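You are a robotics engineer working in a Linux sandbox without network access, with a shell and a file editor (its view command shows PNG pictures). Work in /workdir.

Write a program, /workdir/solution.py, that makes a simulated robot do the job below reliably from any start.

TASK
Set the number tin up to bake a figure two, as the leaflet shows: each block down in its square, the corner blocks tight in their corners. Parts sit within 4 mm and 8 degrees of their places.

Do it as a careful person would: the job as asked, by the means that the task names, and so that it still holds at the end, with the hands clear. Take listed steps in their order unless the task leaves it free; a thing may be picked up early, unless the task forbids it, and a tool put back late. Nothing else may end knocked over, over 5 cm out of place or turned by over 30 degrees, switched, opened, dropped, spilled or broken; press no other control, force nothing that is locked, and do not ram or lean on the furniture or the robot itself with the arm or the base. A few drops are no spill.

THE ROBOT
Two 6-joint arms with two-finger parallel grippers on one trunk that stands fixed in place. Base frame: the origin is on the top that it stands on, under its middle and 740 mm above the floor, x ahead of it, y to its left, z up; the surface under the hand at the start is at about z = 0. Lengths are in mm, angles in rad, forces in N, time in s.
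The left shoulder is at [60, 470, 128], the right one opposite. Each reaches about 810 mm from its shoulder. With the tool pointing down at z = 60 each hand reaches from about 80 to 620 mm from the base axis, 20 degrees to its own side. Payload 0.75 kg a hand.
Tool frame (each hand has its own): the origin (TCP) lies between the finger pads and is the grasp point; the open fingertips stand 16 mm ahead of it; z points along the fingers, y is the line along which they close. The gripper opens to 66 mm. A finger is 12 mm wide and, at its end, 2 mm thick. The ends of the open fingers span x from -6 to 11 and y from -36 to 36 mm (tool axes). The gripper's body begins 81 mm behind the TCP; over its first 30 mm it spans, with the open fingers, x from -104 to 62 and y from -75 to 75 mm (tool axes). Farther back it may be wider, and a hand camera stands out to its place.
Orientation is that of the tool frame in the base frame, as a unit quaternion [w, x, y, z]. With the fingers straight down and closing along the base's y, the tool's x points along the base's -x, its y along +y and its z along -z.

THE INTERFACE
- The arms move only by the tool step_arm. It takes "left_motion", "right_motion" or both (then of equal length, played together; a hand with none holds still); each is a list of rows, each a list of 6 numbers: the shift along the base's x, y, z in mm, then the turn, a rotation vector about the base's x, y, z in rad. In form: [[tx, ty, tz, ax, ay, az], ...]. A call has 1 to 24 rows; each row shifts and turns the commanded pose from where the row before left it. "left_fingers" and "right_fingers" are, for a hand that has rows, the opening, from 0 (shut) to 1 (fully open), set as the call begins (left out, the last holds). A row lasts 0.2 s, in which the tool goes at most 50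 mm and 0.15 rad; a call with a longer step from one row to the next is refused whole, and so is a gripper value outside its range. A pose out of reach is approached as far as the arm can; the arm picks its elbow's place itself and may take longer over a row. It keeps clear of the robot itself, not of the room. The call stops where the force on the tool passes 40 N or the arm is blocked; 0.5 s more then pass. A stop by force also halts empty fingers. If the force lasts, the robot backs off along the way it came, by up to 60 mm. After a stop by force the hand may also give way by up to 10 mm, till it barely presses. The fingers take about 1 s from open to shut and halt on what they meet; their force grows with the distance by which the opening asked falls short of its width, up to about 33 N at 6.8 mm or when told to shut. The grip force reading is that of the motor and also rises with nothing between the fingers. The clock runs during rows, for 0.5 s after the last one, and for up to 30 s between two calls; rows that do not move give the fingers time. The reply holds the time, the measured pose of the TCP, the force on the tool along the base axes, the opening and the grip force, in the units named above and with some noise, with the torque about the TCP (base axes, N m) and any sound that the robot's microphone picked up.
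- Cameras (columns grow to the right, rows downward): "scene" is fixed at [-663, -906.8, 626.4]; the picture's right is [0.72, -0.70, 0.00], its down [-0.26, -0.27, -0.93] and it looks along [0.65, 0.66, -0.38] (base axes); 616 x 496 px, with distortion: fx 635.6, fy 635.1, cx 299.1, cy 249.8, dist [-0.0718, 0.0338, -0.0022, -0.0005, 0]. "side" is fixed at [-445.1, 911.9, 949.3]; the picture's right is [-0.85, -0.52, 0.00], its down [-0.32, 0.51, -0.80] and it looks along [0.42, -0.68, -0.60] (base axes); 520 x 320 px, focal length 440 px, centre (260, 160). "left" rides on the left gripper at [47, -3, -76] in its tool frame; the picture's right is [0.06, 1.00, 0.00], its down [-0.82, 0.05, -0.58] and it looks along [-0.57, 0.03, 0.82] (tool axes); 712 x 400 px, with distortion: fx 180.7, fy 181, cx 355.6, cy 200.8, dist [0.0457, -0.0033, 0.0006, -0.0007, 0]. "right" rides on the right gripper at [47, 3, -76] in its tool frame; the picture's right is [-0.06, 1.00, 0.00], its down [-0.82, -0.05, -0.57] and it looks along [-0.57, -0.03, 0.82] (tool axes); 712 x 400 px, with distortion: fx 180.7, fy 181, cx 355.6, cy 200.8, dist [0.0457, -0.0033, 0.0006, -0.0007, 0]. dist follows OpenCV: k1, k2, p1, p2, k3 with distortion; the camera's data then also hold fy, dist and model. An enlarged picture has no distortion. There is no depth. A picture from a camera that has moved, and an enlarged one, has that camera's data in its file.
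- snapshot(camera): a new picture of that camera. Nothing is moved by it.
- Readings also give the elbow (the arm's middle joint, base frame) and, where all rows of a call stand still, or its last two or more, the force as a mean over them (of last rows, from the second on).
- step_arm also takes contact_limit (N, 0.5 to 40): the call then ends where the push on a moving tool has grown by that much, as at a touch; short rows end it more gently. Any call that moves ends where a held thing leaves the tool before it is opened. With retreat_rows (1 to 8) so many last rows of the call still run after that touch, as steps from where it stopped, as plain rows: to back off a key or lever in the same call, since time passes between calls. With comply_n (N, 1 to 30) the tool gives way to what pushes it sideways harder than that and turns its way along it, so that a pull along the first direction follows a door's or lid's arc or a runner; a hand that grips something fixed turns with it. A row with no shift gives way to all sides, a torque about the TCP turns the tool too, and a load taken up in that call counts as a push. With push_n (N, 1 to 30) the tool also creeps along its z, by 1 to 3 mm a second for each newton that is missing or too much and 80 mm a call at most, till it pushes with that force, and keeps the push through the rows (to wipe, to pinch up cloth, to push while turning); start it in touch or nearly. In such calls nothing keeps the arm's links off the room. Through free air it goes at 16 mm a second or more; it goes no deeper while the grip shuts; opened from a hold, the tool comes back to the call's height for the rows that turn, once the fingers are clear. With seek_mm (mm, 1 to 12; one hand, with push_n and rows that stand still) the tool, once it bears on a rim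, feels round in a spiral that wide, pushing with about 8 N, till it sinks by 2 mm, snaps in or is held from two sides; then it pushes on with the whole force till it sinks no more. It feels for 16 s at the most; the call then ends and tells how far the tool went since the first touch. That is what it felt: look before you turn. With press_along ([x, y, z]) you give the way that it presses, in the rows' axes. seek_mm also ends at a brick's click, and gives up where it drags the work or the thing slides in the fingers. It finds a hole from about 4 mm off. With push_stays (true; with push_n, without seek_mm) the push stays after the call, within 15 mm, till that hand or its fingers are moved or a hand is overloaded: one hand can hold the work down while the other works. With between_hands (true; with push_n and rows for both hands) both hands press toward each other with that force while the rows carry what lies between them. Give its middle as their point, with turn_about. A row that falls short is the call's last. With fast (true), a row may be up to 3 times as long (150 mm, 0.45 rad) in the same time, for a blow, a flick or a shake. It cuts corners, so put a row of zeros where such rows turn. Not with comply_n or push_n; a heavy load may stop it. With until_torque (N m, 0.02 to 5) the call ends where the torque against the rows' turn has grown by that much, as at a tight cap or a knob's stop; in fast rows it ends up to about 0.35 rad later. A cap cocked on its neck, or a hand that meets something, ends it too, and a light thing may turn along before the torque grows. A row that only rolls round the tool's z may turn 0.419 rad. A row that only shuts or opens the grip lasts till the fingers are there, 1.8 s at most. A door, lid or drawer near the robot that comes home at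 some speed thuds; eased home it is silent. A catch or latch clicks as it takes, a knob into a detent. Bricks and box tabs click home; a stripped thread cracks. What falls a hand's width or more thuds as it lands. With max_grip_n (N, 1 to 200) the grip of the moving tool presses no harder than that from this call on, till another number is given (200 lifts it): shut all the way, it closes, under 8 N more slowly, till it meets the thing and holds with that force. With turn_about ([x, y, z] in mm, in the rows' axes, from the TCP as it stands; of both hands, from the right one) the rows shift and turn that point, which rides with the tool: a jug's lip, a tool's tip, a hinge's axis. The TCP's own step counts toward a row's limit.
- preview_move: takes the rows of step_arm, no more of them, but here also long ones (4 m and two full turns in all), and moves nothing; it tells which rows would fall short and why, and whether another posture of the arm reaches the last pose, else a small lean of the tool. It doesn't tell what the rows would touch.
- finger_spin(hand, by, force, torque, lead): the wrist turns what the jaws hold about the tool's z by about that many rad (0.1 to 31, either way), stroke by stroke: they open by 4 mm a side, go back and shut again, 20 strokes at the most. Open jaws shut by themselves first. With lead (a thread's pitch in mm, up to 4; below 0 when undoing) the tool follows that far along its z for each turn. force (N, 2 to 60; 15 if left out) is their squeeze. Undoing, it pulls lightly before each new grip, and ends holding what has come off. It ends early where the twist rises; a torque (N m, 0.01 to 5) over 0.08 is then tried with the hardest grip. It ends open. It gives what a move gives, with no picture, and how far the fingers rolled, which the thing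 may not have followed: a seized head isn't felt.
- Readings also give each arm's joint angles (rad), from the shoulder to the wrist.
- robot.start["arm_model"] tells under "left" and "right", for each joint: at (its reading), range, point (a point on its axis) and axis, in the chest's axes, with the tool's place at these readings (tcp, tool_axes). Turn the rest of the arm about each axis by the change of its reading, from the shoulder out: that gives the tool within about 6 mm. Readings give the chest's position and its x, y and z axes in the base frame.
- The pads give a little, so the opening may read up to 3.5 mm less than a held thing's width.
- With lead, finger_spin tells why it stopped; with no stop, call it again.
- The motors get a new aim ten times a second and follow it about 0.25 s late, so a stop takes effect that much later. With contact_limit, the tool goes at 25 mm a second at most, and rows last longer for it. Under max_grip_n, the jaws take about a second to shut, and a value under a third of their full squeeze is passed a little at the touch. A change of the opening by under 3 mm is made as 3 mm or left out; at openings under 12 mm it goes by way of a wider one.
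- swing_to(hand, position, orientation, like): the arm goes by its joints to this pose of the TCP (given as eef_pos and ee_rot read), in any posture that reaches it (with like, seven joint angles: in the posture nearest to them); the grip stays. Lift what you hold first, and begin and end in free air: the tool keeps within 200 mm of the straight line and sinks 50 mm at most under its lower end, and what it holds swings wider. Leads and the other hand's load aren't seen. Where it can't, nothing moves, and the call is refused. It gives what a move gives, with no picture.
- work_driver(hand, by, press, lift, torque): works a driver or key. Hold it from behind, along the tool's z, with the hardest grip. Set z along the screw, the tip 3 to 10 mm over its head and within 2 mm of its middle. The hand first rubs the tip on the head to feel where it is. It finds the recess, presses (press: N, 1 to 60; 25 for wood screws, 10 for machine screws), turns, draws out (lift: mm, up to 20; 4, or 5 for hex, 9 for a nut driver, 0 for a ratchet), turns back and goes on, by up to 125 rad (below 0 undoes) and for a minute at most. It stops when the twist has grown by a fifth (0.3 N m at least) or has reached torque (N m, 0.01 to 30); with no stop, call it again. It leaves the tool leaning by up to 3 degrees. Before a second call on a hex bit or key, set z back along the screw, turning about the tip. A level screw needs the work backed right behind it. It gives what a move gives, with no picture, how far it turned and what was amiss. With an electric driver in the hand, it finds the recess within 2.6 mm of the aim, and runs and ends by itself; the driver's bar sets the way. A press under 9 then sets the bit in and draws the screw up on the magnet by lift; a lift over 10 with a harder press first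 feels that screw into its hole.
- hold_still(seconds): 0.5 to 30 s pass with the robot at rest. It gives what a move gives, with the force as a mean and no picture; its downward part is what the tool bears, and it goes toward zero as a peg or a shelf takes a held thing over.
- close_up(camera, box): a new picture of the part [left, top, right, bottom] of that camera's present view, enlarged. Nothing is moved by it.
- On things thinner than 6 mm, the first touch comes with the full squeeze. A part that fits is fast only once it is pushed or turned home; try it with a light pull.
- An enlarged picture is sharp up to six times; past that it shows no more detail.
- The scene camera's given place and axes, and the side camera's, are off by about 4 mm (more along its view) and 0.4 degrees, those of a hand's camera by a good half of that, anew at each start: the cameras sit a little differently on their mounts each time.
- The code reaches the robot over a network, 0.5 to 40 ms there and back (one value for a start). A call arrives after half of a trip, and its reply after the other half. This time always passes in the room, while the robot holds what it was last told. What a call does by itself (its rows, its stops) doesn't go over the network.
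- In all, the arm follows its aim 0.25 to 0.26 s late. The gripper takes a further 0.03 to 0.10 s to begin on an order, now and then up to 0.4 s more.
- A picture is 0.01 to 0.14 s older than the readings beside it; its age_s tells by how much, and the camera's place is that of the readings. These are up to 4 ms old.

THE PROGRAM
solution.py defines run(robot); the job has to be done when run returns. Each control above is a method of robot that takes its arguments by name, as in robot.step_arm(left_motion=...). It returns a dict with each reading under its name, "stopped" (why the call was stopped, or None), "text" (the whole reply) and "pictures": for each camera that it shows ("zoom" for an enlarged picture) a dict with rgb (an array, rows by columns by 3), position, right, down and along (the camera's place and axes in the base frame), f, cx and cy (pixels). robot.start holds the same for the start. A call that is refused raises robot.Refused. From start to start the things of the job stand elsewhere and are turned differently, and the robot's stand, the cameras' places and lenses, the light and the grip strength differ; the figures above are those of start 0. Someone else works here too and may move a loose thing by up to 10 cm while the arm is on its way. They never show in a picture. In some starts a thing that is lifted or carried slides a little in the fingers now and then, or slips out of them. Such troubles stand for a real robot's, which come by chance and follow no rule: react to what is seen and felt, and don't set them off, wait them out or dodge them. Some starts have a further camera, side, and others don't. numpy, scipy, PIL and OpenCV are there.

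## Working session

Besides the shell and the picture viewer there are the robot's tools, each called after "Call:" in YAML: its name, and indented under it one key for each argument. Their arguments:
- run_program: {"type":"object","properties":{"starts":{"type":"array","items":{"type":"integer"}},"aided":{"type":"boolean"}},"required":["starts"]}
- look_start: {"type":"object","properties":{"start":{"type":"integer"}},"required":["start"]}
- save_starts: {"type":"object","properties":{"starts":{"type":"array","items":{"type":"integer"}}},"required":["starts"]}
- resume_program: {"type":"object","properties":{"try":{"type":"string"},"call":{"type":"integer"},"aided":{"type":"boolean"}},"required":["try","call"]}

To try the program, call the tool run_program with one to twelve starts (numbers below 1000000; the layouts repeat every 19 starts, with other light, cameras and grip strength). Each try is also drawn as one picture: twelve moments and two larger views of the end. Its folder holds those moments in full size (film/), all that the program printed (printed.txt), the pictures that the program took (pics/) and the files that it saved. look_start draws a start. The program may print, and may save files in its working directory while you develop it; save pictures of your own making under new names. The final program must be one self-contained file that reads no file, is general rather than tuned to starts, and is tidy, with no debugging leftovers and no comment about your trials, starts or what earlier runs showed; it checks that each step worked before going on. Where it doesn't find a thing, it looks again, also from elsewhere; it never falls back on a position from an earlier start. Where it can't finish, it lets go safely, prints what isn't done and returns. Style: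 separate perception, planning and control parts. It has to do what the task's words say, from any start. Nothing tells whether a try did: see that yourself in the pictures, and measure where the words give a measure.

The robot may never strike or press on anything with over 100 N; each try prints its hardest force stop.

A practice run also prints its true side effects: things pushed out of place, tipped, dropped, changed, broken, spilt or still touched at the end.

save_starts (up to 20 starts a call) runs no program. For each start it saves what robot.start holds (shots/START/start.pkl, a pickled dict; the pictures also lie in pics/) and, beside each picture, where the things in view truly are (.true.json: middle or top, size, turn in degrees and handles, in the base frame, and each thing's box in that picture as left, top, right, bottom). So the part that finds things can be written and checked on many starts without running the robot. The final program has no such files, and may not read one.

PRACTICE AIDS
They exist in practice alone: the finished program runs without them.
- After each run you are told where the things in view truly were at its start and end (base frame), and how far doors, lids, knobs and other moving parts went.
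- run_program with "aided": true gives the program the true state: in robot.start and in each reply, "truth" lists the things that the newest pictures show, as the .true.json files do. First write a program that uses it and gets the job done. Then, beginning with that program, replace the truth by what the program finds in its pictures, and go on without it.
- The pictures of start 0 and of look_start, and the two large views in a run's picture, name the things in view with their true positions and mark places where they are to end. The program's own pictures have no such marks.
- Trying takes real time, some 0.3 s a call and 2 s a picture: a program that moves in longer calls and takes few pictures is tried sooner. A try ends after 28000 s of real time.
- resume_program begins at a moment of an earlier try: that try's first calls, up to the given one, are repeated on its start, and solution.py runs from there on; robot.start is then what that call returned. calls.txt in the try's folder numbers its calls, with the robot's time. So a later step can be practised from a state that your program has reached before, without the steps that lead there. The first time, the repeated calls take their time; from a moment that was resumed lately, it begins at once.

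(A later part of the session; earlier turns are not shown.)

```bash
cd /workdir; cat > tr.py <<'E'
import json,glob,sys
def truth(s):
    out=[]
    for f in sorted(glob.glob(f'shots/{s}/pics/000_*.true.json')):
        for t in json.load(open(f))['things']:
            if not any(o['name']==t['name'] and o['centre']==t['centre'] for o in out): out.append(t)
    return out
if __name__=='__main__':
  import pickle
  for s in range(19):
    st=pickle.load(open(f'shots/{s}/start.pkl','rb'))
    print('---',s,list(st['pictures']), st['left_eef_pos'],st['right_eef_pos'],st['chest position'], st['pictures']['scene']['position'], st['arm_model']['left']['point'][1])
    for t in sorted(truth(s),key=lambda t:t['name']): print('  ',t['name'],t['centre'],t['size'],t['yaw'],t['tilt'],t['foot_top_z'], {k:v for k,v in t.items() if k not in('name','centre','size','yaw','tilt','foot_top_z','box')})
E
python3 tr.py
```

```text
--- 0 ['scene', 'right', 'left', 'side'] [332.4, 117.3, 216.3] [331.2, -121.0, 216.6] [-0.0, -0.2, 127.9] [-663.  -906.8  626.4] [60.0, 470.0, 0.0]
   corner block board [336.0, -215.0, 4.0] [200.0, 200.0, 8.0] -91.0 0 [0.0, 8.0] {}
   corner tin block [296.0, -211.0, 41.0] [51.0, 51.0, 66.0] 158.0 0 [8.0, 74.0] {}
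   corner tin block [23.0, -262.0, 33.0] [51.0, 51.0, 66.0] -135.0 0 [0.0, 66.0] {}
   corner tin block [360.0, -81.0, 4.0] [51.0, 51.0, 66.0] 12.0 92 [-33.0, 41.0] {}
   corner tin block [400.0, -296.0, 41.0] [51.0, 51.0, 66.0] -25.0 0 [8.0, 74.0] {}
   number tin [273.0, 36.0, 25.0] [163.0, 267.0, 50.0] -88.0 0 [0.0, 50.0] {}
   number tin leaflet [550.0, 4.0, 133.0] [420.0, 193.0, 265.0] -90.0 0 [0.0, 265.0] {}
   square block board [282.0, 263.0, 4.0] [200.0, 200.0, 8.0] -88.0 0 [0.0, 8.0] {}
   square tin block [285.0, 339.0, 41.0] [51.0, 51.0, 66.0] -168.0 0 [8.0, 74.0] {}
   square tin block [167.0, 225.0, 37.0] [51.0, 51.0, 66.0] 2.0 14 [-1.0, 76.0] {}
   square tin block [369.0, 359.0, 41.0] [51.0, 51.0, 66.0] 12.0 0 [8.0, 74.0] {}
   square tin block [261.0, 237.0, 41.0] [51.0, 51.0, 66.0] 22.0 0 [8.0, 74.0] {}
--- 1 ['scene', 'right', 'left', 'side'] [374.0, 184.9, 217.5] [280.0, -69.8, 268.3] [-0.1, 0.0, 128.0] [-178.3 1194.5  642.4] [60.0, 470.0, 0.0]
   corner block board [350.0, -153.0, 4.0] [200.0, 200.0, 8.0] -81.0 0 [0.0, 8.0] {}
   corner tin block [224.0, -106.0, 38.0] [51.0, 51.0, 66.0] -146.0 12 [-1.0, 77.0] {}
   corner tin block [133.0, -275.0, 33.0] [51.0, 51.0, 66.0] 163.0 0 [0.0, 66.0] {}
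   corner tin block [430.0, -145.0, 41.0] [51.0, 51.0, 66.0] 82.0 0 [8.0, 74.0] {}
   corner tin block [429.0, -296.0, 25.0] [51.0, 51.0, 66.0] -19.0 90 [0.0, 51.0] {}
   number tin [281.0, 73.0, 25.0] [163.0, 267.0, 50.0] 84.0 0 [0.0, 50.0] {}
   number tin leaflet [599.0, 128.0, 133.0] [420.0, 193.0, 265.0] -92.0 0 [0.0, 265.0] {}
   square block board [330.0, 305.0, 4.0] [200.0, 200.0, 8.0] -90.0 0 [0.0, 8.0] {}
   square tin block [217.0, 396.0, 39.0] [51.0, 51.0, 66.0] 40.0 12 [-1.0, 78.0] {}
   square tin block [282.0, 257.0, 41.0] [51.0, 51.0, 66.0] -97.0 0 [8.0, 74.0] {}
   square tin block [321.0, 362.0, 41.0] [51.0, 51.0, 66.0] 103.0 0 [8.0, 74.0] {}
   square tin block [355.0, 281.0, 41.0] [51.0, 51.0, 66.0] 6.0 0 [8.0, 74.0] {}
--- 2 ['scene', 'right', 'left', 'side'] [362.5, 206.7, 217.5] [326.6, -133.9, 268.7] [0.1, 0.1, 128.1] [280.7 937.7 320.5] [60.0, 470.0, 0.0]
   corner block board [274.0, -169.0, 4.0] [200.0, 200.0, 8.0] -85.0 0 [0.0, 8.0] {}
   corner tin block [287.0, -116.0, 41.0] [51.0, 51.0, 66.0] 51.0 0 [8.0, 74.0] {}
   corner tin block [212.0, -243.0, 41.0] [51.0, 51.0, 66.0] 172.0 0 [8.0, 74.0] {}
   corner tin block [412.0, -105.0, 0.0] [51.0, 51.0, 66.0] -72.0 90 [-36.0, 36.0] {}
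   corner tin block [351.0, -267.0, 41.0] [51.0, 51.0, 66.0] -111.0 0 [8.0, 74.0] {}
   number tin [257.0, 63.0, 25.0] [163.0, 267.0, 50.0] -93.0 0 [0.0, 50.0] {}
   number tin leaflet [557.0, 86.0, 133.0] [420.0, 193.0, 265.0] -90.0 0 [0.0, 265.0] {}
   square block board [282.0, 321.0, 4.0] [200.0, 200.0, 8.0] -88.0 0 [0.0, 8.0] {}
   square tin block [229.0, 398.0, 41.0] [51.0, 51.0, 66.0] -126.0 0 [8.0, 74.0] {}
   square tin block [196.0, 241.0, 41.0] [51.0, 51.0, 66.0] -69.0 0 [8.0, 74.0] {}
   square tin block [339.0, 414.0, 41.0] [51.0, 51.0, 66.0] 115.0 0 [8.0, 74.0] {}
   square tin block [313.0, 225.0, 41.0] [51.0, 51.0, 66.0] 71.0 0 [8.0, 74.0] {}
--- 3 ['scene', 'right', 'left', 'side'] [317.7, 155.0, 281.8] [342.4, -82.5, 215.9] [-0.1, 0.1, 127.9] [-290.8 -579.4  506.2] [60.0, 470.0, 0.0]
   corner block board [330.0, -155.0, 4.0] [200.0, 200.0, 8.0] -90.0 0 [0.0, 8.0] {}
   corner tin block [282.0, -107.0, 41.0] [51.0, 51.0, 66.0] -90.0 0 [8.0, 74.0] {}
   corner tin block [238.0, -295.0, 33.0] [51.0, 51.0, 66.0] -48.0 0 [0.0, 66.0] {}
   corner tin block [378.0, -107.0, 41.0] [51.0, 51.0, 66.0] 95.0 0 [8.0, 74.0] {}
   corner tin block [378.0, -203.0, 41.0] [51.0, 51.0, 66.0] -175.0 0 [8.0, 74.0] {}
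   number tin [325.0, 75.0, 25.0] [163.0, 267.0, 50.0] -90.0 0 [0.0, 50.0] {}
   number tin leaflet [598.0, 71.0, 133.0] [420.0, 193.0, 265.0] -92.0 0 [0.0, 265.0] {}
   square block board [330.0, 305.0, 4.0] [200.0, 200.0, 8.0] -90.0 0 [0.0, 8.0] {}
   square tin block [235.0, 390.0, 41.0] [51.0, 51.0, 66.0] 7.0 0 [8.0, 74.0] {}
   square tin block [280.0, 207.0, 41.0] [51.0, 51.0, 66.0] -180.0 0 [8.0, 74.0] {}
   square tin block [333.0, 327.0, 41.0] [51.0, 51.0, 66.0] 91.0 0 [8.0, 74.0] {}
   square tin block [438.0, 326.0, 40.0] [51.0, 51.0, 66.0] 52.0 14 [-1.0, 80.0] {}
--- 4 ['scene', 'right', 'left', 'side'] [316.5, 157.1, 282.2] [346.9, -65.2, 216.3] [0.0, 0.1, 128.1] [-317.4 -534.3  342.5] [60.0, 470.0, 0.0]
   corner block board [330.0, -155.0, 4.0] [200.0, 200.0, 8.0] -90.0 0 [0.0, 8.0] {}
   corner tin block [304.0, -49.0, 41.0] [51.0, 51.0, 66.0] 88.0 0 [8.0, 74.0] {}
   corner tin block [258.0, -233.0, 41.0] [51.0, 51.0, 66.0] 130.0 0 [8.0, 74.0] {}
   corner tin block [412.0, -107.0, 41.0] [51.0, 51.0, 66.0] -59.0 0 [8.0, 74.0] {}
   corner tin block [417.0, -233.0, 41.0] [51.0, 51.0, 66.0] -98.0 0 [8.0, 74.0] {}
   number tin [330.0, 95.0, 25.0] [163.0, 267.0, 50.0] -88.0 0 [0.0, 50.0] {}
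   number tin leaflet [595.0, 109.0, 133.0] [420.0, 193.0, 265.0] -91.0 0 [0.0, 265.0] {}
   square block board [330.0, 305.0, 4.0] [200.0, 200.0, 8.0] -90.0 0 [0.0, 8.0] {}
   square tin block [313.0, 314.0, 41.0] [51.0, 51.0, 66.0] 166.0 0 [8.0, 74.0] {}
   square tin block [311.0, 238.0, 41.0] [51.0, 51.0, 66.0] 88.0 0 [8.0, 74.0] {}
   square tin block [444.0, 394.0, 38.0] [51.0, 51.0, 66.0] -103.0 14 [-1.0, 78.0] {}
   square tin block [386.0, 271.0, 41.0] [51.0, 51.0, 66.0] -176.0 0 [8.0, 74.0] {}
--- 5 ['scene', 'right', 'left', 'side'] [320.4, 146.2, 217.6] [361.3, -207.0, 217.9] [-0.0, -0.1, 128.0] [ 678.6 -659.4  484.8] [60.0, 470.0, 0.0]
   corner block board [279.0, -199.0, 4.0] [200.0, 200.0, 8.0] -88.0 0 [0.0, 8.0] {}
   corner tin block [282.0, -96.0, 41.0] [51.0, 51.0, 66.0] -21.0 0 [8.0, 74.0] {}
   corner tin block [153.0, -329.0, 0.0] [51.0, 51.0, 66.0] 119.0 90 [-36.0, 36.0] {}
   corner tin block [423.0, -152.0, 27.0] [51.0, 51.0, 66.0] 159.0 87 [0.0, 54.0] {}
   corner tin block [351.0, -215.0, 41.0] [51.0, 51.0, 66.0] 20.0 0 [8.0, 74.0] {}
   number tin [273.0, 38.0, 25.0] [163.0, 267.0, 50.0] 88.0 0 [0.0, 50.0] {}
   number tin leaflet [539.0, 16.0, 133.0] [420.0, 193.0, 265.0] -86.0 0 [0.0, 265.0] {}
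   square block board [279.0, 252.0, 4.0] [200.0, 200.0, 8.0] -92.0 0 [0.0, 8.0] {}
   square tin block [269.0, 345.0, 41.0] [51.0, 51.0, 66.0] 44.0 0 [8.0, 74.0] {}
   square tin block [177.0, 184.0, 41.0] [51.0, 51.0, 66.0] 61.0 0 [8.0, 74.0] {}
   square tin block [396.0, 277.0, 38.0] [51.0, 51.0, 66.0] -85.0 14 [-1.0, 77.0] {}
   square tin block [387.0, 185.0, 39.0] [51.0, 51.0, 66.0] -158.0 14 [-1.0, 79.0] {}
--- 6 ['scene', 'right', 'left', 'side'] [349.7, 44.0, 215.1] [305.8, -285.2, 325.8] [0.1, -0.0, 128.0] [ 477.1 -818.5  434.7] [60.0, 470.0, 0.0]
   corner block board [230.0, -255.0, 4.0] [200.0, 200.0, 8.0] -90.0 0 [0.0, 8.0] {}
   corner tin block [182.0, -207.0, 41.0] [51.0, 51.0, 66.0] -90.0 0 [8.0, 74.0] {}
   corner tin block [203.0, -398.0, 25.0] [51.0, 51.0, 66.0] 19.0 90 [0.0, 51.0] {}
   corner tin block [275.0, -181.0, 41.0] [51.0, 51.0, 66.0] -39.0 0 [8.0, 74.0] {}
   corner tin block [351.0, -330.0, 37.0] [51.0, 51.0, 66.0] 0.0 14 [-2.0, 75.0] {}
   number tin [201.0, -17.0, 25.0] [163.0, 267.0, 50.0] -88.0 0 [0.0, 50.0] {}
   number tin leaflet [476.0, -39.0, 133.0] [420.0, 193.0, 265.0] -96.0 0 [0.0, 265.0] {}
   square block board [236.0, 218.0, 4.0] [200.0, 200.0, 8.0] -92.0 0 [0.0, 8.0] {}
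   square tin block [199.0, 315.0, 41.0] [51.0, 51.0, 66.0] 4.0 0 [8.0, 74.0] {}
   square tin block [138.0, 154.0, 41.0] [51.0, 51.0, 66.0] -61.0 0 [8.0, 74.0] {}
   square tin block [304.0, 235.0, 41.0] [51.0, 51.0, 66.0] 39.0 0 [8.0, 74.0] {}
   square tin block [266.0, 137.0, 41.0] [51.0, 51.0, 66.0] -106.0 0 [8.0, 74.0] {}
--- 7 ['scene', 'right', 'left', 'side'] [371.8, 188.4, 216.5] [277.8, -77.5, 216.6] [0.2, 0.0, 127.9] [-386.2 -492.5  346.2] [60.0, 470.0, 0.0]
   corner block board [330.0, -155.0, 4.0] [200.0, 200.0, 8.0] -90.0 0 [0.0, 8.0] {}
   corner tin block [240.0, -56.0, 41.0] [51.0, 51.0, 66.0] 96.0 0 [8.0, 74.0] {}
   corner tin block [300.0, -237.0, 41.0] [51.0, 51.0, 66.0] -76.0 0 [8.0, 74.0] {}
   corner tin block [367.0, -63.0, 41.0] [51.0, 51.0, 66.0] 24.0 0 [8.0, 74.0] {}
   corner tin block [420.0, -225.0, 41.0] [51.0, 51.0, 66.0] -104.0 0 [8.0, 74.0] {}
   number tin [325.0, 75.0, 25.0] [163.0, 267.0, 50.0] -90.0 0 [0.0, 50.0] {}
   number tin leaflet [575.0, 96.0, 133.0] [420.0, 193.0, 265.0] -91.0 0 [0.0, 265.0] {}
   square block board [325.0, 327.0, 4.0] [200.0, 200.0, 8.0] -92.0 0 [0.0, 8.0] {}
   square tin block [316.0, 411.0, 41.0] [51.0, 51.0, 66.0] -113.0 0 [8.0, 74.0] {}
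   square tin block [256.0, 278.0, 41.0] [51.0, 51.0, 66.0] -27.0 0 [8.0, 74.0] {}
   square tin block [399.0, 340.0, 41.0] [51.0, 51.0, 66.0] -7.0 0 [8.0, 74.0] {}
   square tin block [367.0, 215.0, 39.0] [51.0, 51.0, 66.0] -112.0 15 [-1.0, 79.0] {}
--- 8 ['scene', 'right', 'left', 'side'] [318.0, 151.4, 217.1] [395.4, -470.7, 211.6] [-0.2, 0.0, 128.0] [ 470.4 1188.3  384.6] [60.0, 470.0, 0.0]
   corner block board [241.0, -197.0, 4.0] [200.0, 200.0, 8.0] -87.0 0 [0.0, 8.0] {}
   corner tin block [169.0, -188.0, 41.0] [51.0, 51.0, 66.0] 130.0 0 [8.0, 74.0] {}
   corner tin block [188.0, -282.0, 41.0] [51.0, 51.0, 66.0] 108.0 0 [8.0, 74.0] {}
   corner tin block [343.0, -192.0, 41.0] [51.0, 51.0, 66.0] -117.0 0 [8.0, 74.0] {}
   corner tin block [269.0, -145.0, 41.0] [51.0, 51.0, 66.0] -60.0 0 [8.0, 74.0] {}
   number tin [202.0, 28.0, 25.0] [163.0, 267.0, 50.0] -96.0 0 [0.0, 50.0] {}
   number tin leaflet [503.0, 40.0, 133.0] [420.0, 193.0, 265.0] -90.0 0 [0.0, 265.0] {}
   square block board [230.0, 255.0, 4.0] [200.0, 200.0, 8.0] -90.0 0 [0.0, 8.0] {}
   square tin block [136.0, 343.0, 41.0] [51.0, 51.0, 66.0] 74.0 0 [8.0, 74.0] {}
   square tin block [113.0, 208.0, 38.0] [51.0, 51.0, 66.0] 108.0 12 [-1.0, 77.0] {}
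   square tin block [265.0, 329.0, 41.0] [51.0, 51.0, 66.0] 154.0 0 [8.0, 74.0] {}
   square tin block [261.0, 209.0, 41.0] [51.0, 51.0, 66.0] -90.0 0 [8.0, 74.0] {}
--- 9 ['scene', 'right', 'left', 'side'] [336.6, 102.7, 215.9] [325.7, -135.4, 216.9] [0.0, 0.0, 128.0] [261.6 854.2 320.6] [60.0, 470.0, 0.0]
   corner block board [324.0, -207.0, 4.0] [200.0, 200.0, 8.0] -110.0 0 [0.0, 8.0] {}
   corner tin block [201.0, -91.0, 25.0] [51.0, 51.0, 66.0] -118.0 90 [0.0, 51.0] {}
   corner tin block [232.0, -328.0, 33.0] [51.0, 51.0, 66.0] -66.0 0 [0.0, 66.0] {}
   corner tin block [317.0, -209.0, 41.0] [51.0, 51.0, 66.0] -102.0 0 [8.0, 74.0] {}
   corner tin block [402.0, -289.0, 41.0] [51.0, 51.0, 66.0] -16.0 0 [8.0, 74.0] {}
   number tin [306.0, 28.0, 25.0] [163.0, 267.0, 50.0] -93.0 0 [0.0, 50.0] {}
   number tin leaflet [576.0, -22.0, 133.0] [420.0, 193.0, 265.0] -89.0 0 [0.0, 265.0] {}
   square block board [326.0, 268.0, 4.0] [200.0, 200.0, 8.0] -94.0 0 [0.0, 8.0] {}
   square tin block [300.0, 329.0, 41.0] [51.0, 51.0, 66.0] -88.0 0 [8.0, 74.0] {}
   square tin block [257.0, 238.0, 41.0] [51.0, 51.0, 66.0] -84.0 0 [8.0, 74.0] {}
   square tin block [423.0, 291.0, 41.0] [51.0, 51.0, 66.0] 77.0 0 [8.0, 74.0] {}
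   square tin block [371.0, 217.0, 41.0] [51.0, 51.0, 66.0] -94.0 0 [8.0, 74.0] {}
--- 10 ['scene', 'right', 'left', 'side'] [325.2, 136.6, 265.0] [340.6, -92.9, 215.8] [-0.2, 0.0, 127.9] [ 87.7 903.6 427.8] [60.0, 470.0, 0.0]
   corner block board [330.0, -155.0, 4.0] [200.0, 200.0, 8.0] -90.0 0 [0.0, 8.0] {}
   corner tin block [287.0, -118.0, 41.0] [51.0, 51.0, 66.0] -100.0 0 [8.0, 74.0] {}
   corner tin block [208.0, -305.0, 33.0] [51.0, 51.0, 66.0] -104.0 0 [0.0, 66.0] {}
   corner tin block [435.0, -64.0, 41.0] [51.0, 51.0, 66.0] -43.0 0 [8.0, 74.0] {}
   corner tin block [410.0, -164.0, 41.0] [51.0, 51.0, 66.0] -57.0 0 [8.0, 74.0] {}
   number tin [325.0, 75.0, 25.0] [163.0, 267.0, 50.0] -90.0 0 [0.0, 50.0] {}
   number tin leaflet [600.0, 111.0, 133.0] [420.0, 193.0, 265.0] -89.0 0 [0.0, 265.0] {}
   square block board [345.0, 315.0, 4.0] [200.0, 200.0, 8.0] -88.0 0 [0.0, 8.0] {}
   square tin block [228.0, 398.0, 39.0] [51.0, 51.0, 66.0] -139.0 12 [-1.0, 78.0] {}
   square tin block [267.0, 233.0, 41.0] [51.0, 51.0, 66.0] 166.0 0 [8.0, 74.0] {}
   square tin block [397.0, 394.0, 41.0] [51.0, 51.0, 66.0] -108.0 0 [8.0, 74.0] {}
   square tin block [409.0, 204.0, 38.0] [51.0, 51.0, 66.0] -100.0 14 [-1.0, 77.0] {}
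--- 11 ['scene', 'right', 'left', 'side'] [326.5, 133.6, 216.9] [341.3, -88.8, 215.4] [0.0, 0.0, 127.8] [ -95.9 1193.6  564.8] [60.0, 470.0, 0.0]
   corner block board [275.0, -175.0, 4.0] [200.0, 200.0, 8.0] -90.0 0 [0.0, 8.0] {}
   corner tin block [248.0, -131.0, 41.0] [51.0, 51.0, 66.0] 27.0 0 [8.0, 74.0] {}
   corner tin block [164.0, -284.0, 37.0] [51.0, 51.0, 66.0] 63.0 13 [-1.0, 75.0] {}
   corner tin block [353.0, -71.0, 41.0] [51.0, 51.0, 66.0] -135.0 18 [-1.0, 84.0] {}
   corner tin block [395.0, -235.0, 37.0] [51.0, 51.0, 66.0] 6.0 13 [-1.0, 75.0] {}
   number tin [251.0, 77.0, 25.0] [163.0, 267.0, 50.0] -90.0 0 [0.0, 50.0] {}
   number tin leaflet [533.0, 88.0, 133.0] [420.0, 193.0, 265.0] -94.0 0 [0.0, 265.0] {}
   square block board [280.0, 305.0, 4.0] [200.0, 200.0, 8.0] -90.0 0 [0.0, 8.0] {}
   square tin block [232.0, 353.0, 41.0] [51.0, 51.0, 66.0] -86.0 0 [8.0, 74.0] {}
   square tin block [193.0, 257.0, 41.0] [51.0, 51.0, 66.0] 31.0 0 [8.0, 74.0] {}
   square tin block [389.0, 401.0, 40.0] [51.0, 51.0, 66.0] 37.0 14 [-1.0, 80.0] {}
   square tin block [315.0, 230.0, 41.0] [51.0, 51.0, 66.0] -23.0 0 [8.0, 74.0] {}
--- 12 ['scene', 'right', 'left', 'side'] [344.4, 77.1, 216.1] [285.7, -208.4, 284.7] [-0.0, 0.1, 127.9] [-428.3 -569.   457.6] [60.0, 470.0, 0.0]
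   corner block board [280.0, -205.0, 4.0] [200.0, 200.0, 8.0] -90.0 0 [0.0, 8.0] {}
   corner tin block [183.0, -158.0, 41.0] [51.0, 51.0, 66.0] 177.0 0 [8.0, 74.0] {}
   corner tin block [188.0, -334.0, 33.0] [51.0, 51.0, 66.0] 78.0 0 [0.0, 66.0] {}
   corner tin block [384.0, -167.0, 41.0] [51.0, 51.0, 66.0] -85.0 0 [8.0, 74.0] {}
   corner tin block [377.0, -307.0, 41.0] [51.0, 51.0, 66.0] -85.0 0 [8.0, 74.0] {}
   number tin [268.0, 9.0, 25.0] [163.0, 267.0, 50.0] -90.0 0 [0.0, 50.0] {}
   number tin leaflet [525.0, 8.0, 133.0] [420.0, 193.0, 265.0] -90.0 0 [0.0, 265.0] {}
   square block board [266.0, 254.0, 4.0] [200.0, 200.0, 8.0] -103.0 0 [0.0, 8.0] {}
   square tin block [219.0, 355.0, 41.0] [51.0, 51.0, 66.0] 69.0 0 [8.0, 74.0] {}
   square tin block [195.0, 255.0, 41.0] [51.0, 51.0, 66.0] 14.0 0 [8.0, 74.0] {}
   square tin block [300.0, 314.0, 41.0] [51.0, 51.0, 66.0] 145.0 0 [8.0, 74.0] {}
   square tin block [317.0, 157.0, 41.0] [51.0, 51.0, 66.0] 34.0 0 [8.0, 74.0] {}
--- 13 ['scene', 'right', 'left', 'side'] [339.1, 94.3, 216.2] [327.7, -130.5, 216.3] [-0.0, 0.0, 128.0] [-228.8 1493.7  664.6] [60.0, 470.0, 0.0]
   corner block board [355.0, -228.0, 4.0] [200.0, 200.0, 8.0] -95.0 0 [0.0, 8.0] {}
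   corner tin block [312.0, -204.0, 41.0] [51.0, 51.0, 66.0] 164.0 0 [8.0, 74.0] {}
   corner tin block [270.0, -299.0, 41.0] [51.0, 51.0, 66.0] 118.0 0 [8.0, 74.0] {}
   corner tin block [410.0, -108.0, 36.0] [51.0, 51.0, 66.0] 86.0 12 [-1.0, 74.0] {}
   corner tin block [423.0, -276.0, 41.0] [51.0, 51.0, 66.0] 39.0 0 [8.0, 74.0] {}
   number tin [325.0, 16.0, 25.0] [163.0, 267.0, 50.0] -87.0 0 [0.0, 50.0] {}
   number tin leaflet [587.0, 16.0, 133.0] [420.0, 193.0, 265.0] -90.0 0 [0.0, 265.0] {}
   square block board [337.0, 257.0, 4.0] [200.0, 200.0, 8.0] -91.0 0 [0.0, 8.0] {}
   square tin block [253.0, 354.0, 41.0] [51.0, 51.0, 66.0] -47.0 0 [8.0, 74.0] {}
   square tin block [270.0, 270.0, 41.0] [51.0, 51.0, 66.0] 151.0 0 [8.0, 74.0] {}
   square tin block [389.0, 326.0, 41.0] [51.0, 51.0, 66.0] 134.0 0 [8.0, 74.0] {}
   square tin block [424.0, 173.0, 41.0] [51.0, 51.0, 66.0] 172.0 0 [8.0, 74.0] {}
--- 14 ['scene', 'right', 'left', 'side'] [334.0, 111.6, 217.4] [303.8, -179.3, 258.8] [-0.2, 0.0, 128.0] [  97.1 -824.6  489.9] [60.0, 470.0, 0.0]
   corner block board [330.0, -205.0, 4.0] [200.0, 200.0, 8.0] -90.0 0 [0.0, 8.0] {}
   corner tin block [285.0, -192.0, 41.0] [51.0, 51.0, 66.0] -13.0 0 [8.0, 74.0] {}
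   corner tin block [198.0, -353.0, 0.0] [51.0, 51.0, 66.0] 149.0 90 [-36.0, 36.0] {}
   corner tin block [475.0, -138.0, 25.0] [51.0, 51.0, 66.0] 138.0 90 [0.0, 51.0] {}
   corner tin block [378.0, -253.0, 41.0] [51.0, 51.0, 66.0] -175.0 0 [8.0, 74.0] {}
   number tin [301.0, 26.0, 25.0] [163.0, 267.0, 50.0] -86.0 0 [0.0, 50.0] {}
   number tin leaflet [592.0, 58.0, 133.0] [420.0, 193.0, 265.0] -88.0 0 [0.0, 265.0] {}
   square block board [323.0, 247.0, 4.0] [200.0, 200.0, 8.0] -90.0 0 [0.0, 8.0] {}
   square tin block [307.0, 298.0, 41.0] [51.0, 51.0, 66.0] -16.0 0 [8.0, 74.0] {}
   square tin block [241.0, 210.0, 41.0] [51.0, 51.0, 66.0] -52.0 0 [8.0, 74.0] {}
   square tin block [439.0, 324.0, 38.0] [51.0, 51.0, 66.0] 160.0 12 [-1.0, 77.0] {}
   square tin block [433.0, 199.0, 39.0] [51.0, 51.0, 66.0] 104.0 17 [-1.0, 80.0] {}
--- 15 ['scene', 'right', 'left', 'side'] [342.0, 83.7, 217.3] [286.3, -207.0, 291.3] [0.1, -0.0, 128.0] [ 804.6 1050.5  405.6] [60.0, 470.0, 0.0]
   corner block board [276.0, -207.0, 4.0] [200.0, 200.0, 8.0] -89.0 0 [0.0, 8.0] {}
   corner tin block [251.0, -209.0, 41.0] [51.0, 51.0, 66.0] 13.0 0 [8.0, 74.0] {}
   corner tin block [159.0, -326.0, 33.0] [51.0, 51.0, 66.0] 35.0 0 [0.0, 66.0] {}
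   corner tin block [323.0, -158.0, 41.0] [51.0, 51.0, 66.0] 96.0 0 [8.0, 74.0] {}
   corner tin block [377.0, -290.0, 41.0] [51.0, 51.0, 66.0] -23.0 0 [8.0, 74.0] {}
   number tin [271.0, -6.0, 25.0] [163.0, 267.0, 50.0] 91.0 0 [0.0, 50.0] {}
   number tin leaflet [548.0, -21.0, 133.0] [420.0, 193.0, 265.0] -91.0 0 [0.0, 265.0] {}
   square block board [280.0, 255.0, 4.0] [200.0, 200.0, 8.0] -90.0 0 [0.0, 8.0] {}
   square tin block [251.0, 339.0, 41.0] [51.0, 51.0, 66.0] -76.0 0 [8.0, 74.0] {}
   square tin block [271.0, 173.0, 41.0] [51.0, 51.0, 66.0] 23.0 0 [8.0, 74.0] {}
   square tin block [336.0, 340.0, 41.0] [51.0, 51.0, 66.0] -9.0 0 [8.0, 74.0] {}
   square tin block [378.0, 223.0, 41.0] [51.0, 51.0, 66.0] -66.0 0 [8.0, 74.0] {}
--- 16 ['scene', 'right', 'left', 'side'] [338.7, 97.0, 216.2] [299.3, -187.8, 301.8] [0.1, 0.1, 127.9] [-417.4  558.2  414.8] [60.0, 470.0, 0.0]
   corner block board [297.0, -197.0, 4.0] [200.0, 200.0, 8.0] -86.0 0 [0.0, 8.0] {}
   corner tin block [243.0, -137.0, 41.0] [51.0, 51.0, 66.0] -139.0 0 [8.0, 74.0] {}
   corner tin block [198.0, -346.0, 33.0] [51.0, 51.0, 66.0] -148.0 0 [0.0, 66.0] {}
   corner tin block [341.0, -146.0, 41.0] [51.0, 51.0, 66.0] 99.0 0 [8.0, 74.0] {}
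   corner tin block [383.0, -278.0, 41.0] [51.0, 51.0, 66.0] 8.0 0 [8.0, 74.0] {}
   number tin [317.0, 18.0, 25.0] [163.0, 267.0, 50.0] -92.0 0 [0.0, 50.0] {}
   number tin leaflet [582.0, 92.0, 133.0] [420.0, 193.0, 265.0] -88.0 0 [0.0, 265.0] {}
   square block board [328.0, 292.0, 4.0] [200.0, 200.0, 8.0] -68.0 0 [0.0, 8.0] {}
   square tin block [280.0, 259.0, 41.0] [51.0, 51.0, 66.0] -156.0 0 [8.0, 74.0] {}
   square tin block [260.0, 171.0, 40.0] [51.0, 51.0, 66.0] 151.0 14 [-1.0, 80.0] {}
   square tin block [400.0, 330.0, 41.0] [51.0, 51.0, 66.0] 97.0 0 [8.0, 74.0] {}
   square tin block [392.0, 213.0, 41.0] [51.0, 51.0, 66.0] -168.0 0 [8.0, 74.0] {}
--- 17 ['scene', 'right', 'left', 'side'] [287.4, 27.5, 264.9] [405.7, -264.7, 217.2] [-0.1, -0.0, 128.1] [102.1 845.4 372. ] [60.0, 470.0, 0.0]
   corner block board [338.0, -273.0, 4.0] [200.0, 200.0, 8.0] -73.0 0 [0.0, 8.0] {}
   corner tin block [253.0, -182.0, 37.0] [51.0, 51.0, 66.0] -139.0 12 [-1.0, 74.0] {}
   corner tin block [287.0, -384.0, 41.0] [51.0, 51.0, 66.0] -100.0 0 [8.0, 74.0] {}
   corner tin block [335.0, -316.0, 41.0] [51.0, 51.0, 66.0] -69.0 0 [8.0, 74.0] {}
   corner tin block [446.0, -351.0, 41.0] [51.0, 51.0, 66.0] -58.0 0 [8.0, 74.0] {}
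   number tin [316.0, -25.0, 25.0] [163.0, 267.0, 50.0] -84.0 0 [0.0, 50.0] {}
   number tin leaflet [584.0, -53.0, 133.0] [420.0, 193.0, 265.0] -92.0 0 [0.0, 265.0] {}
   square block board [330.0, 205.0, 4.0] [200.0, 200.0, 8.0] -90.0 0 [0.0, 8.0] {}
   square tin block [233.0, 317.0, 39.0] [51.0, 51.0, 66.0] -175.0 20 [-1.0, 78.0] {}
   square tin block [236.0, 148.0, 41.0] [51.0, 51.0, 66.0] 178.0 0 [8.0, 74.0] {}
   square tin block [388.0, 320.0, 38.0] [51.0, 51.0, 66.0] 123.0 11 [-1.0, 77.0] {}
   square tin block [349.0, 204.0, 41.0] [51.0, 51.0, 66.0] -115.0 0 [8.0, 74.0] {}
--- 18 ['scene', 'right', 'left', 'side'] [287.3, 19.9, 215.7] [278.6, -217.7, 324.9] [-0.0, 0.1, 128.1] [  11.4 -886.   384. ] [60.0, 470.0, 0.0]
   corner block board [347.0, -282.0, 4.0] [200.0, 200.0, 8.0] -79.0 0 [0.0, 8.0] {}
   corner tin block [260.0, -230.0, 41.0] [51.0, 51.0, 66.0] 99.0 0 [8.0, 74.0] {}
   corner tin block [219.0, -381.0, 33.0] [51.0, 51.0, 66.0] -11.0 0 [0.0, 66.0] {}
   corner tin block [385.0, -226.0, 41.0] [51.0, 51.0, 66.0] 106.0 0 [8.0, 74.0] {}
   corner tin block [442.0, -330.0, 41.0] [51.0, 51.0, 66.0] -64.0 0 [8.0, 74.0] {}
   number tin [325.0, -46.0, 25.0] [163.0, 267.0, 50.0] -86.0 0 [0.0, 50.0] {}
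   number tin leaflet [594.0, -72.0, 133.0] [420.0, 193.0, 265.0] -89.0 0 [0.0, 265.0] {}
   square block board [330.0, 205.0, 4.0] [200.0, 200.0, 8.0] -90.0 0 [0.0, 8.0] {}
   square tin block [290.0, 320.0, 38.0] [51.0, 51.0, 66.0] -108.0 13 [-1.0, 77.0] {}
   square tin block [269.0, 97.0, 40.0] [51.0, 51.0, 66.0] -55.0 14 [-1.0, 80.0] {}
   square tin block [379.0, 211.0, 41.0] [51.0, 51.0, 66.0] 115.0 0 [8.0, 74.0] {}
   square tin block [376.0, 134.0, 41.0] [51.0, 51.0, 66.0] -93.0 0 [8.0, 74.0] {}
```

```bash
cd /workdir; cat > mont.py <<'E'
import pickle,sys,cv2,numpy as np
def mont(ims,cols,w=None):
    H=max(i.shape[0] for i in ims);W=max(i.shape[1] for i in ims)
    rows=(len(ims)+cols-1)//cols
    o=np.zeros((H*rows,W*cols,3),np.uint8)
    for k,i in enumerate(ims): o[k//cols*H:k//cols*H+i.shape[0],k%cols*W:k%cols*W+i.shape[1]]=i
    if w: o=cv2.resize(o,(w,int(w*o.shape[0]/o.shape[1])),interpolation=cv2.INTER_AREA)
    return o
if __name__=='__main__':
    for name,ss in (('a',range(0,9)),('b',range(9,19))):
        ims=[pickle.load(open(f'shots/{s}/start.pkl','rb'))['pictures']['scene']['rgb'] for s in ss]
        print([i.shape for i in ims])
        cv2.imwrite(f'/tmp/m_{name}.png',mont(ims,3 if name=='a' else 4,1900)[:,:,::-1])
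E
python3 mont.py
```

```text
[(496, 616, 3), (496, 616, 3), (496, 616, 3), (496, 616, 3), (496, 616, 3), (496, 616, 3), (496, 616, 3), (496, 616, 3), (496, 616, 3)]
[(496, 616, 3), (496, 616, 3), (496, 616, 3), (496, 616, 3), (496, 616, 3), (496, 616, 3), (496, 616, 3), (496, 616, 3), (496, 616, 3), (496, 616, 3)]
```

View /tmp/m_a.png

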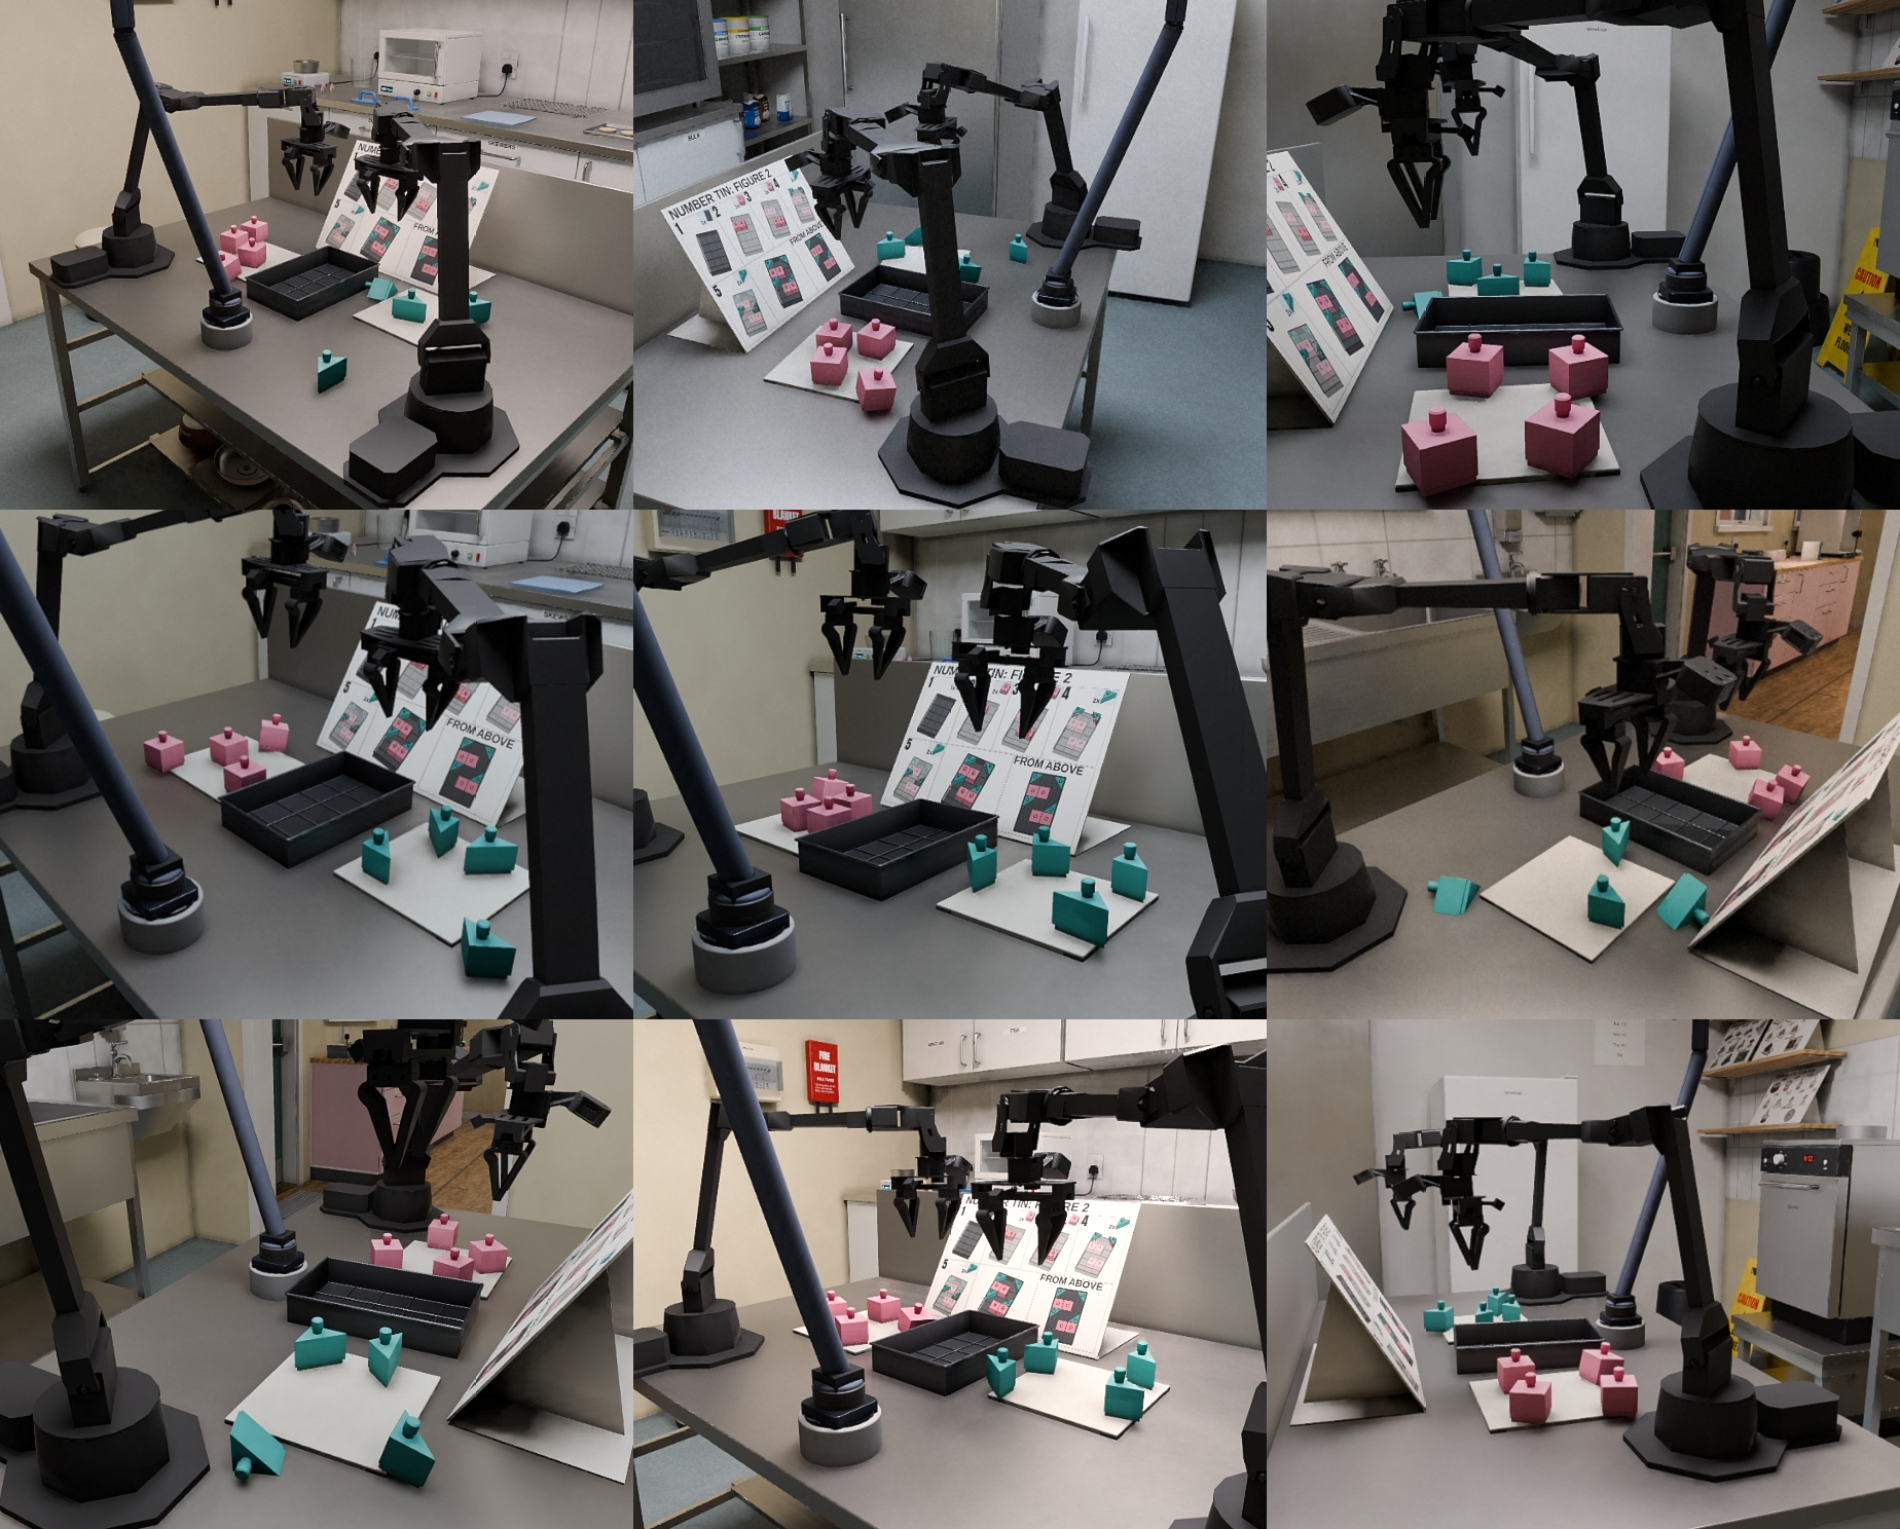

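```bash
cd /workdir; cat > solution.py <<'E'
import numpy as np, pickle
from scipy.spatial.transform import Rotation as Rot
def run(robot):
    s=robot.start
    print(s.get('truth'))
    r=robot.step_arm(left_motion=[[-20,40,10,0,0,0]]*5,right_motion=[[-20,-40,10,0,0,0]]*5)
    print(r['text']); print(list(r['pictures']))
    r=robot.snapshot(camera='scene'); print(r['text']); print(r.keys())
    for box in ([235,140,490,330],[205,235,410,370],[130,190,300,300],[325,290,500,440]):
        r=robot.close_up(camera='scene',box=box); print(r['text']); print({k:(v if k!='rgb' else v.shape) for k,v in r['pictures']['zoom'].items()})
E
```

```text
(no output)
```

Call:
run_program:
  starts: [4]
  aided: true

```text
start 4: the program ran to its end; ended at 2 s after 6 calls; force stops 0; side effects: none; picture: runs/002_start4/film.png
truly, at the start (base frame, mm): number tin middle [330.0, 95.0, 25.0], turned -88.0 degrees; square tin block middle [313.0, 314.0, 41.0], turned 166.0 degrees; square tin block middle [311.0, 238.0, 41.0], turned 88.0 degrees; square tin block middle [444.0, 394.0, 38.0], turned -103.0 degrees; square tin block middle [386.0, 271.0, 41.0], turned -176.0 degrees; corner tin block middle [304.0, -49.0, 41.0], turned 88.0 degrees; corner tin block middle [258.0, -233.0, 41.0], turned 130.0 degrees; corner tin block middle [412.0, -107.0, 41.0], turned -59.0 degrees; corner tin block middle [417.0, -233.0, 41.0], turned -98.0 degrees; corner block board middle [330.0, -155.0, 4.0], turned -90.0 degrees; square block board middle [330.0, 305.0, 4.0], turned -90.0 degrees; number tin leaflet middle [595.0, 109.0, 133.0], turned -91.0 degrees
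truly, at the end (base frame, mm): number tin middle [330.0, 95.0, 25.0], turned -88.0 degrees; square tin block middle [313.0, 314.0, 41.0], turned 166.0 degrees; square tin block middle [311.0, 238.0, 41.0], turned 88.0 degrees; square tin block middle [444.0, 394.0, 38.0], turned -103.0 degrees; square tin block middle [386.0, 271.0, 41.0], turned -176.0 degrees; corner tin block middle [304.0, -49.0, 41.0], turned 88.0 degrees; corner tin block middle [258.0, -233.0, 41.0], turned 130.0 degrees; corner tin block middle [412.0, -107.0, 41.0], turned -59.0 degrees; corner tin block middle [417.0, -233.0, 41.0], turned -98.0 degrees; corner block board middle [330.0, -155.0, 4.0], turned -90.0 degrees; square block board middle [330.0, 305.0, 4.0], turned -90.0 degrees
0, 4.0], 'size': [200.0, 200.0, 8.0], 'yaw': -90.0, 'tilt': 0, 'foot_top_z': [0.0, 8.0]}, {'name': 'square block board', 'centre': [330.0, 305.0, 4.0], 'size': [200.0, 200.0, 8.0], 'yaw': -90.0, 'tilt': 0, 'foot_top_z': [0.0, 8.0]}, {'name': 'number tin leaflet', 'centre': [595.0, 109.0, 133.0], 'size': [420.0, 193.0, 265.0], 'yaw': -91.0, 'tilt': 0, 'foot_top_z': [0.0, 265.0]}]
time_s: 1.6
left_eef_pos: [219.4, 355.6, 339.2]
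left_ee_rot: [0.0, 0.003, 1.0, 0.001]
left_contact_force: [1.8, -1.6, 2.9]
left_torque: [-0.1, -0.09, 0.06]
left_gripper_width: 66.0
left_gripper_force: 0.1
left_joint angles: [0.623, -0.461, 0.0, 1.635, 0.0, 1.969, 0.618]
left_elbow: [-5.0, 517.0, 422.9]
right_eef_pos: [247.5, -260.6, 270.0]
right_ee_rot: [-0.002, -0.001, 1.0, -0.002]
right_contact_force: [3.0, 2.5, 1.4]
right_torque: [0.08, -0.11, -0.01]
right_gripper_width: 66.0
right_gripper_force: 0.0
right_joint angles: [0.841, -0.246, 0.0, 1.696, 0.0, 1.698, 0.838]
right_elbow: [50.0, -482.0, 432.8]
left joints allow a turn about the tool's z of: [3.665, -2.443]
right joints allow a turn about the tool's z of: [2.094, -3.84]
chest position: [0.0, 0.1, 128.1]
chest axes: [[1.0, 0.0, 0.0], [0.0, 1.0, 0.0], [0.0, 0.0, 1.0]]
[]
taken
dict_keys(['stopped', 'text', 'taken', 'truth', 'pictures'])
2.40 times; it has an f, cx and cy of its own
{'position': array([-317.4, -534.3,  342.5]), 'right': array([ 0.6528, -0.7575,  0.    ]), 'down': array([-0.1658, -0.1429, -0.9758]), 'along': array([ 0.7391,  0.637 , -0.2188]), 'f': 1493.8, 'cx': 153.9, 'cy': 285.5, 'age_s': 0.037, 'rgb': (500, 616, 3)}
2.99 times; it has an f, cx and cy of its own
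{'position': array([-317.4, -534.3,  342.5]), 'right': array([ 0.6528, -0.7575,  0.    ]), 'down': array([-0.1658, -0.1429, -0.9758]), 'along': array([ 0.7391,  0.637 , -0.2188]), 'f': 1860.8, 'cx': 282.4, 'cy': 91.4, 'age_s': 0.033, 'rgb': (500, 616, 3)}
3.60 times; it has an f, cx and cy of its own
{'position': array([-317.4, -534.3,  342.5]), 'right': array([ 0.6528, -0.7575,  0.    ]), 'down': array([-0.1658, -0.1429, -0.9758]), 'along': array([ 0.7391,  0.637 , -0.2188]), 'f': 2244.1, 'cx': 612.5, 'cy': 267.1, 'age_s': 0.03, 'rgb': (500, 616, 3)}
3.26 times; it has an f, cx and cy of its own
{'position': array([-317.4, -534.3,  342.5]), 'right': array([ 0.6528, -0.7575,  0.    ]), 'down': array([-0.1658, -0.1429, -0.9758]), 'along': array([ 0.7391,  0.637 , -0.2188]), 'f': 2033.2, 'cx': -67.5, 'cy': -131.5, 'age_s': 0.026, 'rgb': (500, 616, 3)}
```

```bash
cd /workdir; ls -R runs/002_start4; cat runs/002_start4/calls.txt; python3 -c "
import cv2,glob
from mont import mont
ims=[cv2.imread(f) for f in sorted(glob.glob('runs/002_start4/pics/*zoom*.png'))]
cv2.imwrite('/tmp/z.png',mont(ims,2))"
```

```text
runs/002_start4:
calls.txt
film
film.png
pics
printed.txt
solution.py

runs/002_start4/film:
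00_0s.png
01_0s.png
02_0s.png
03_2s.png
04_2s.png
05_2s.png
06_2s.png
07_2s.png
08_2s.png
09_2s.png
10_2s.png
11_2s.png

runs/002_start4/pics:
000_left.json
000_left.png
000_right.json
000_right.png
000_scene.json
000_scene.png
000_side.json
000_side.png
002_scene.json
002_scene.png
003_zoom.json
003_zoom.png
004_zoom.json
004_zoom.png
005_zoom.json
005_zoom.png
006_zoom.json
006_zoom.png
1 1.6 s step_arm
2 1.6 s snapshot
3 1.6 s close_up
4 1.6 s close_up
5 1.7 s close_up
6 1.7 s close_up
```

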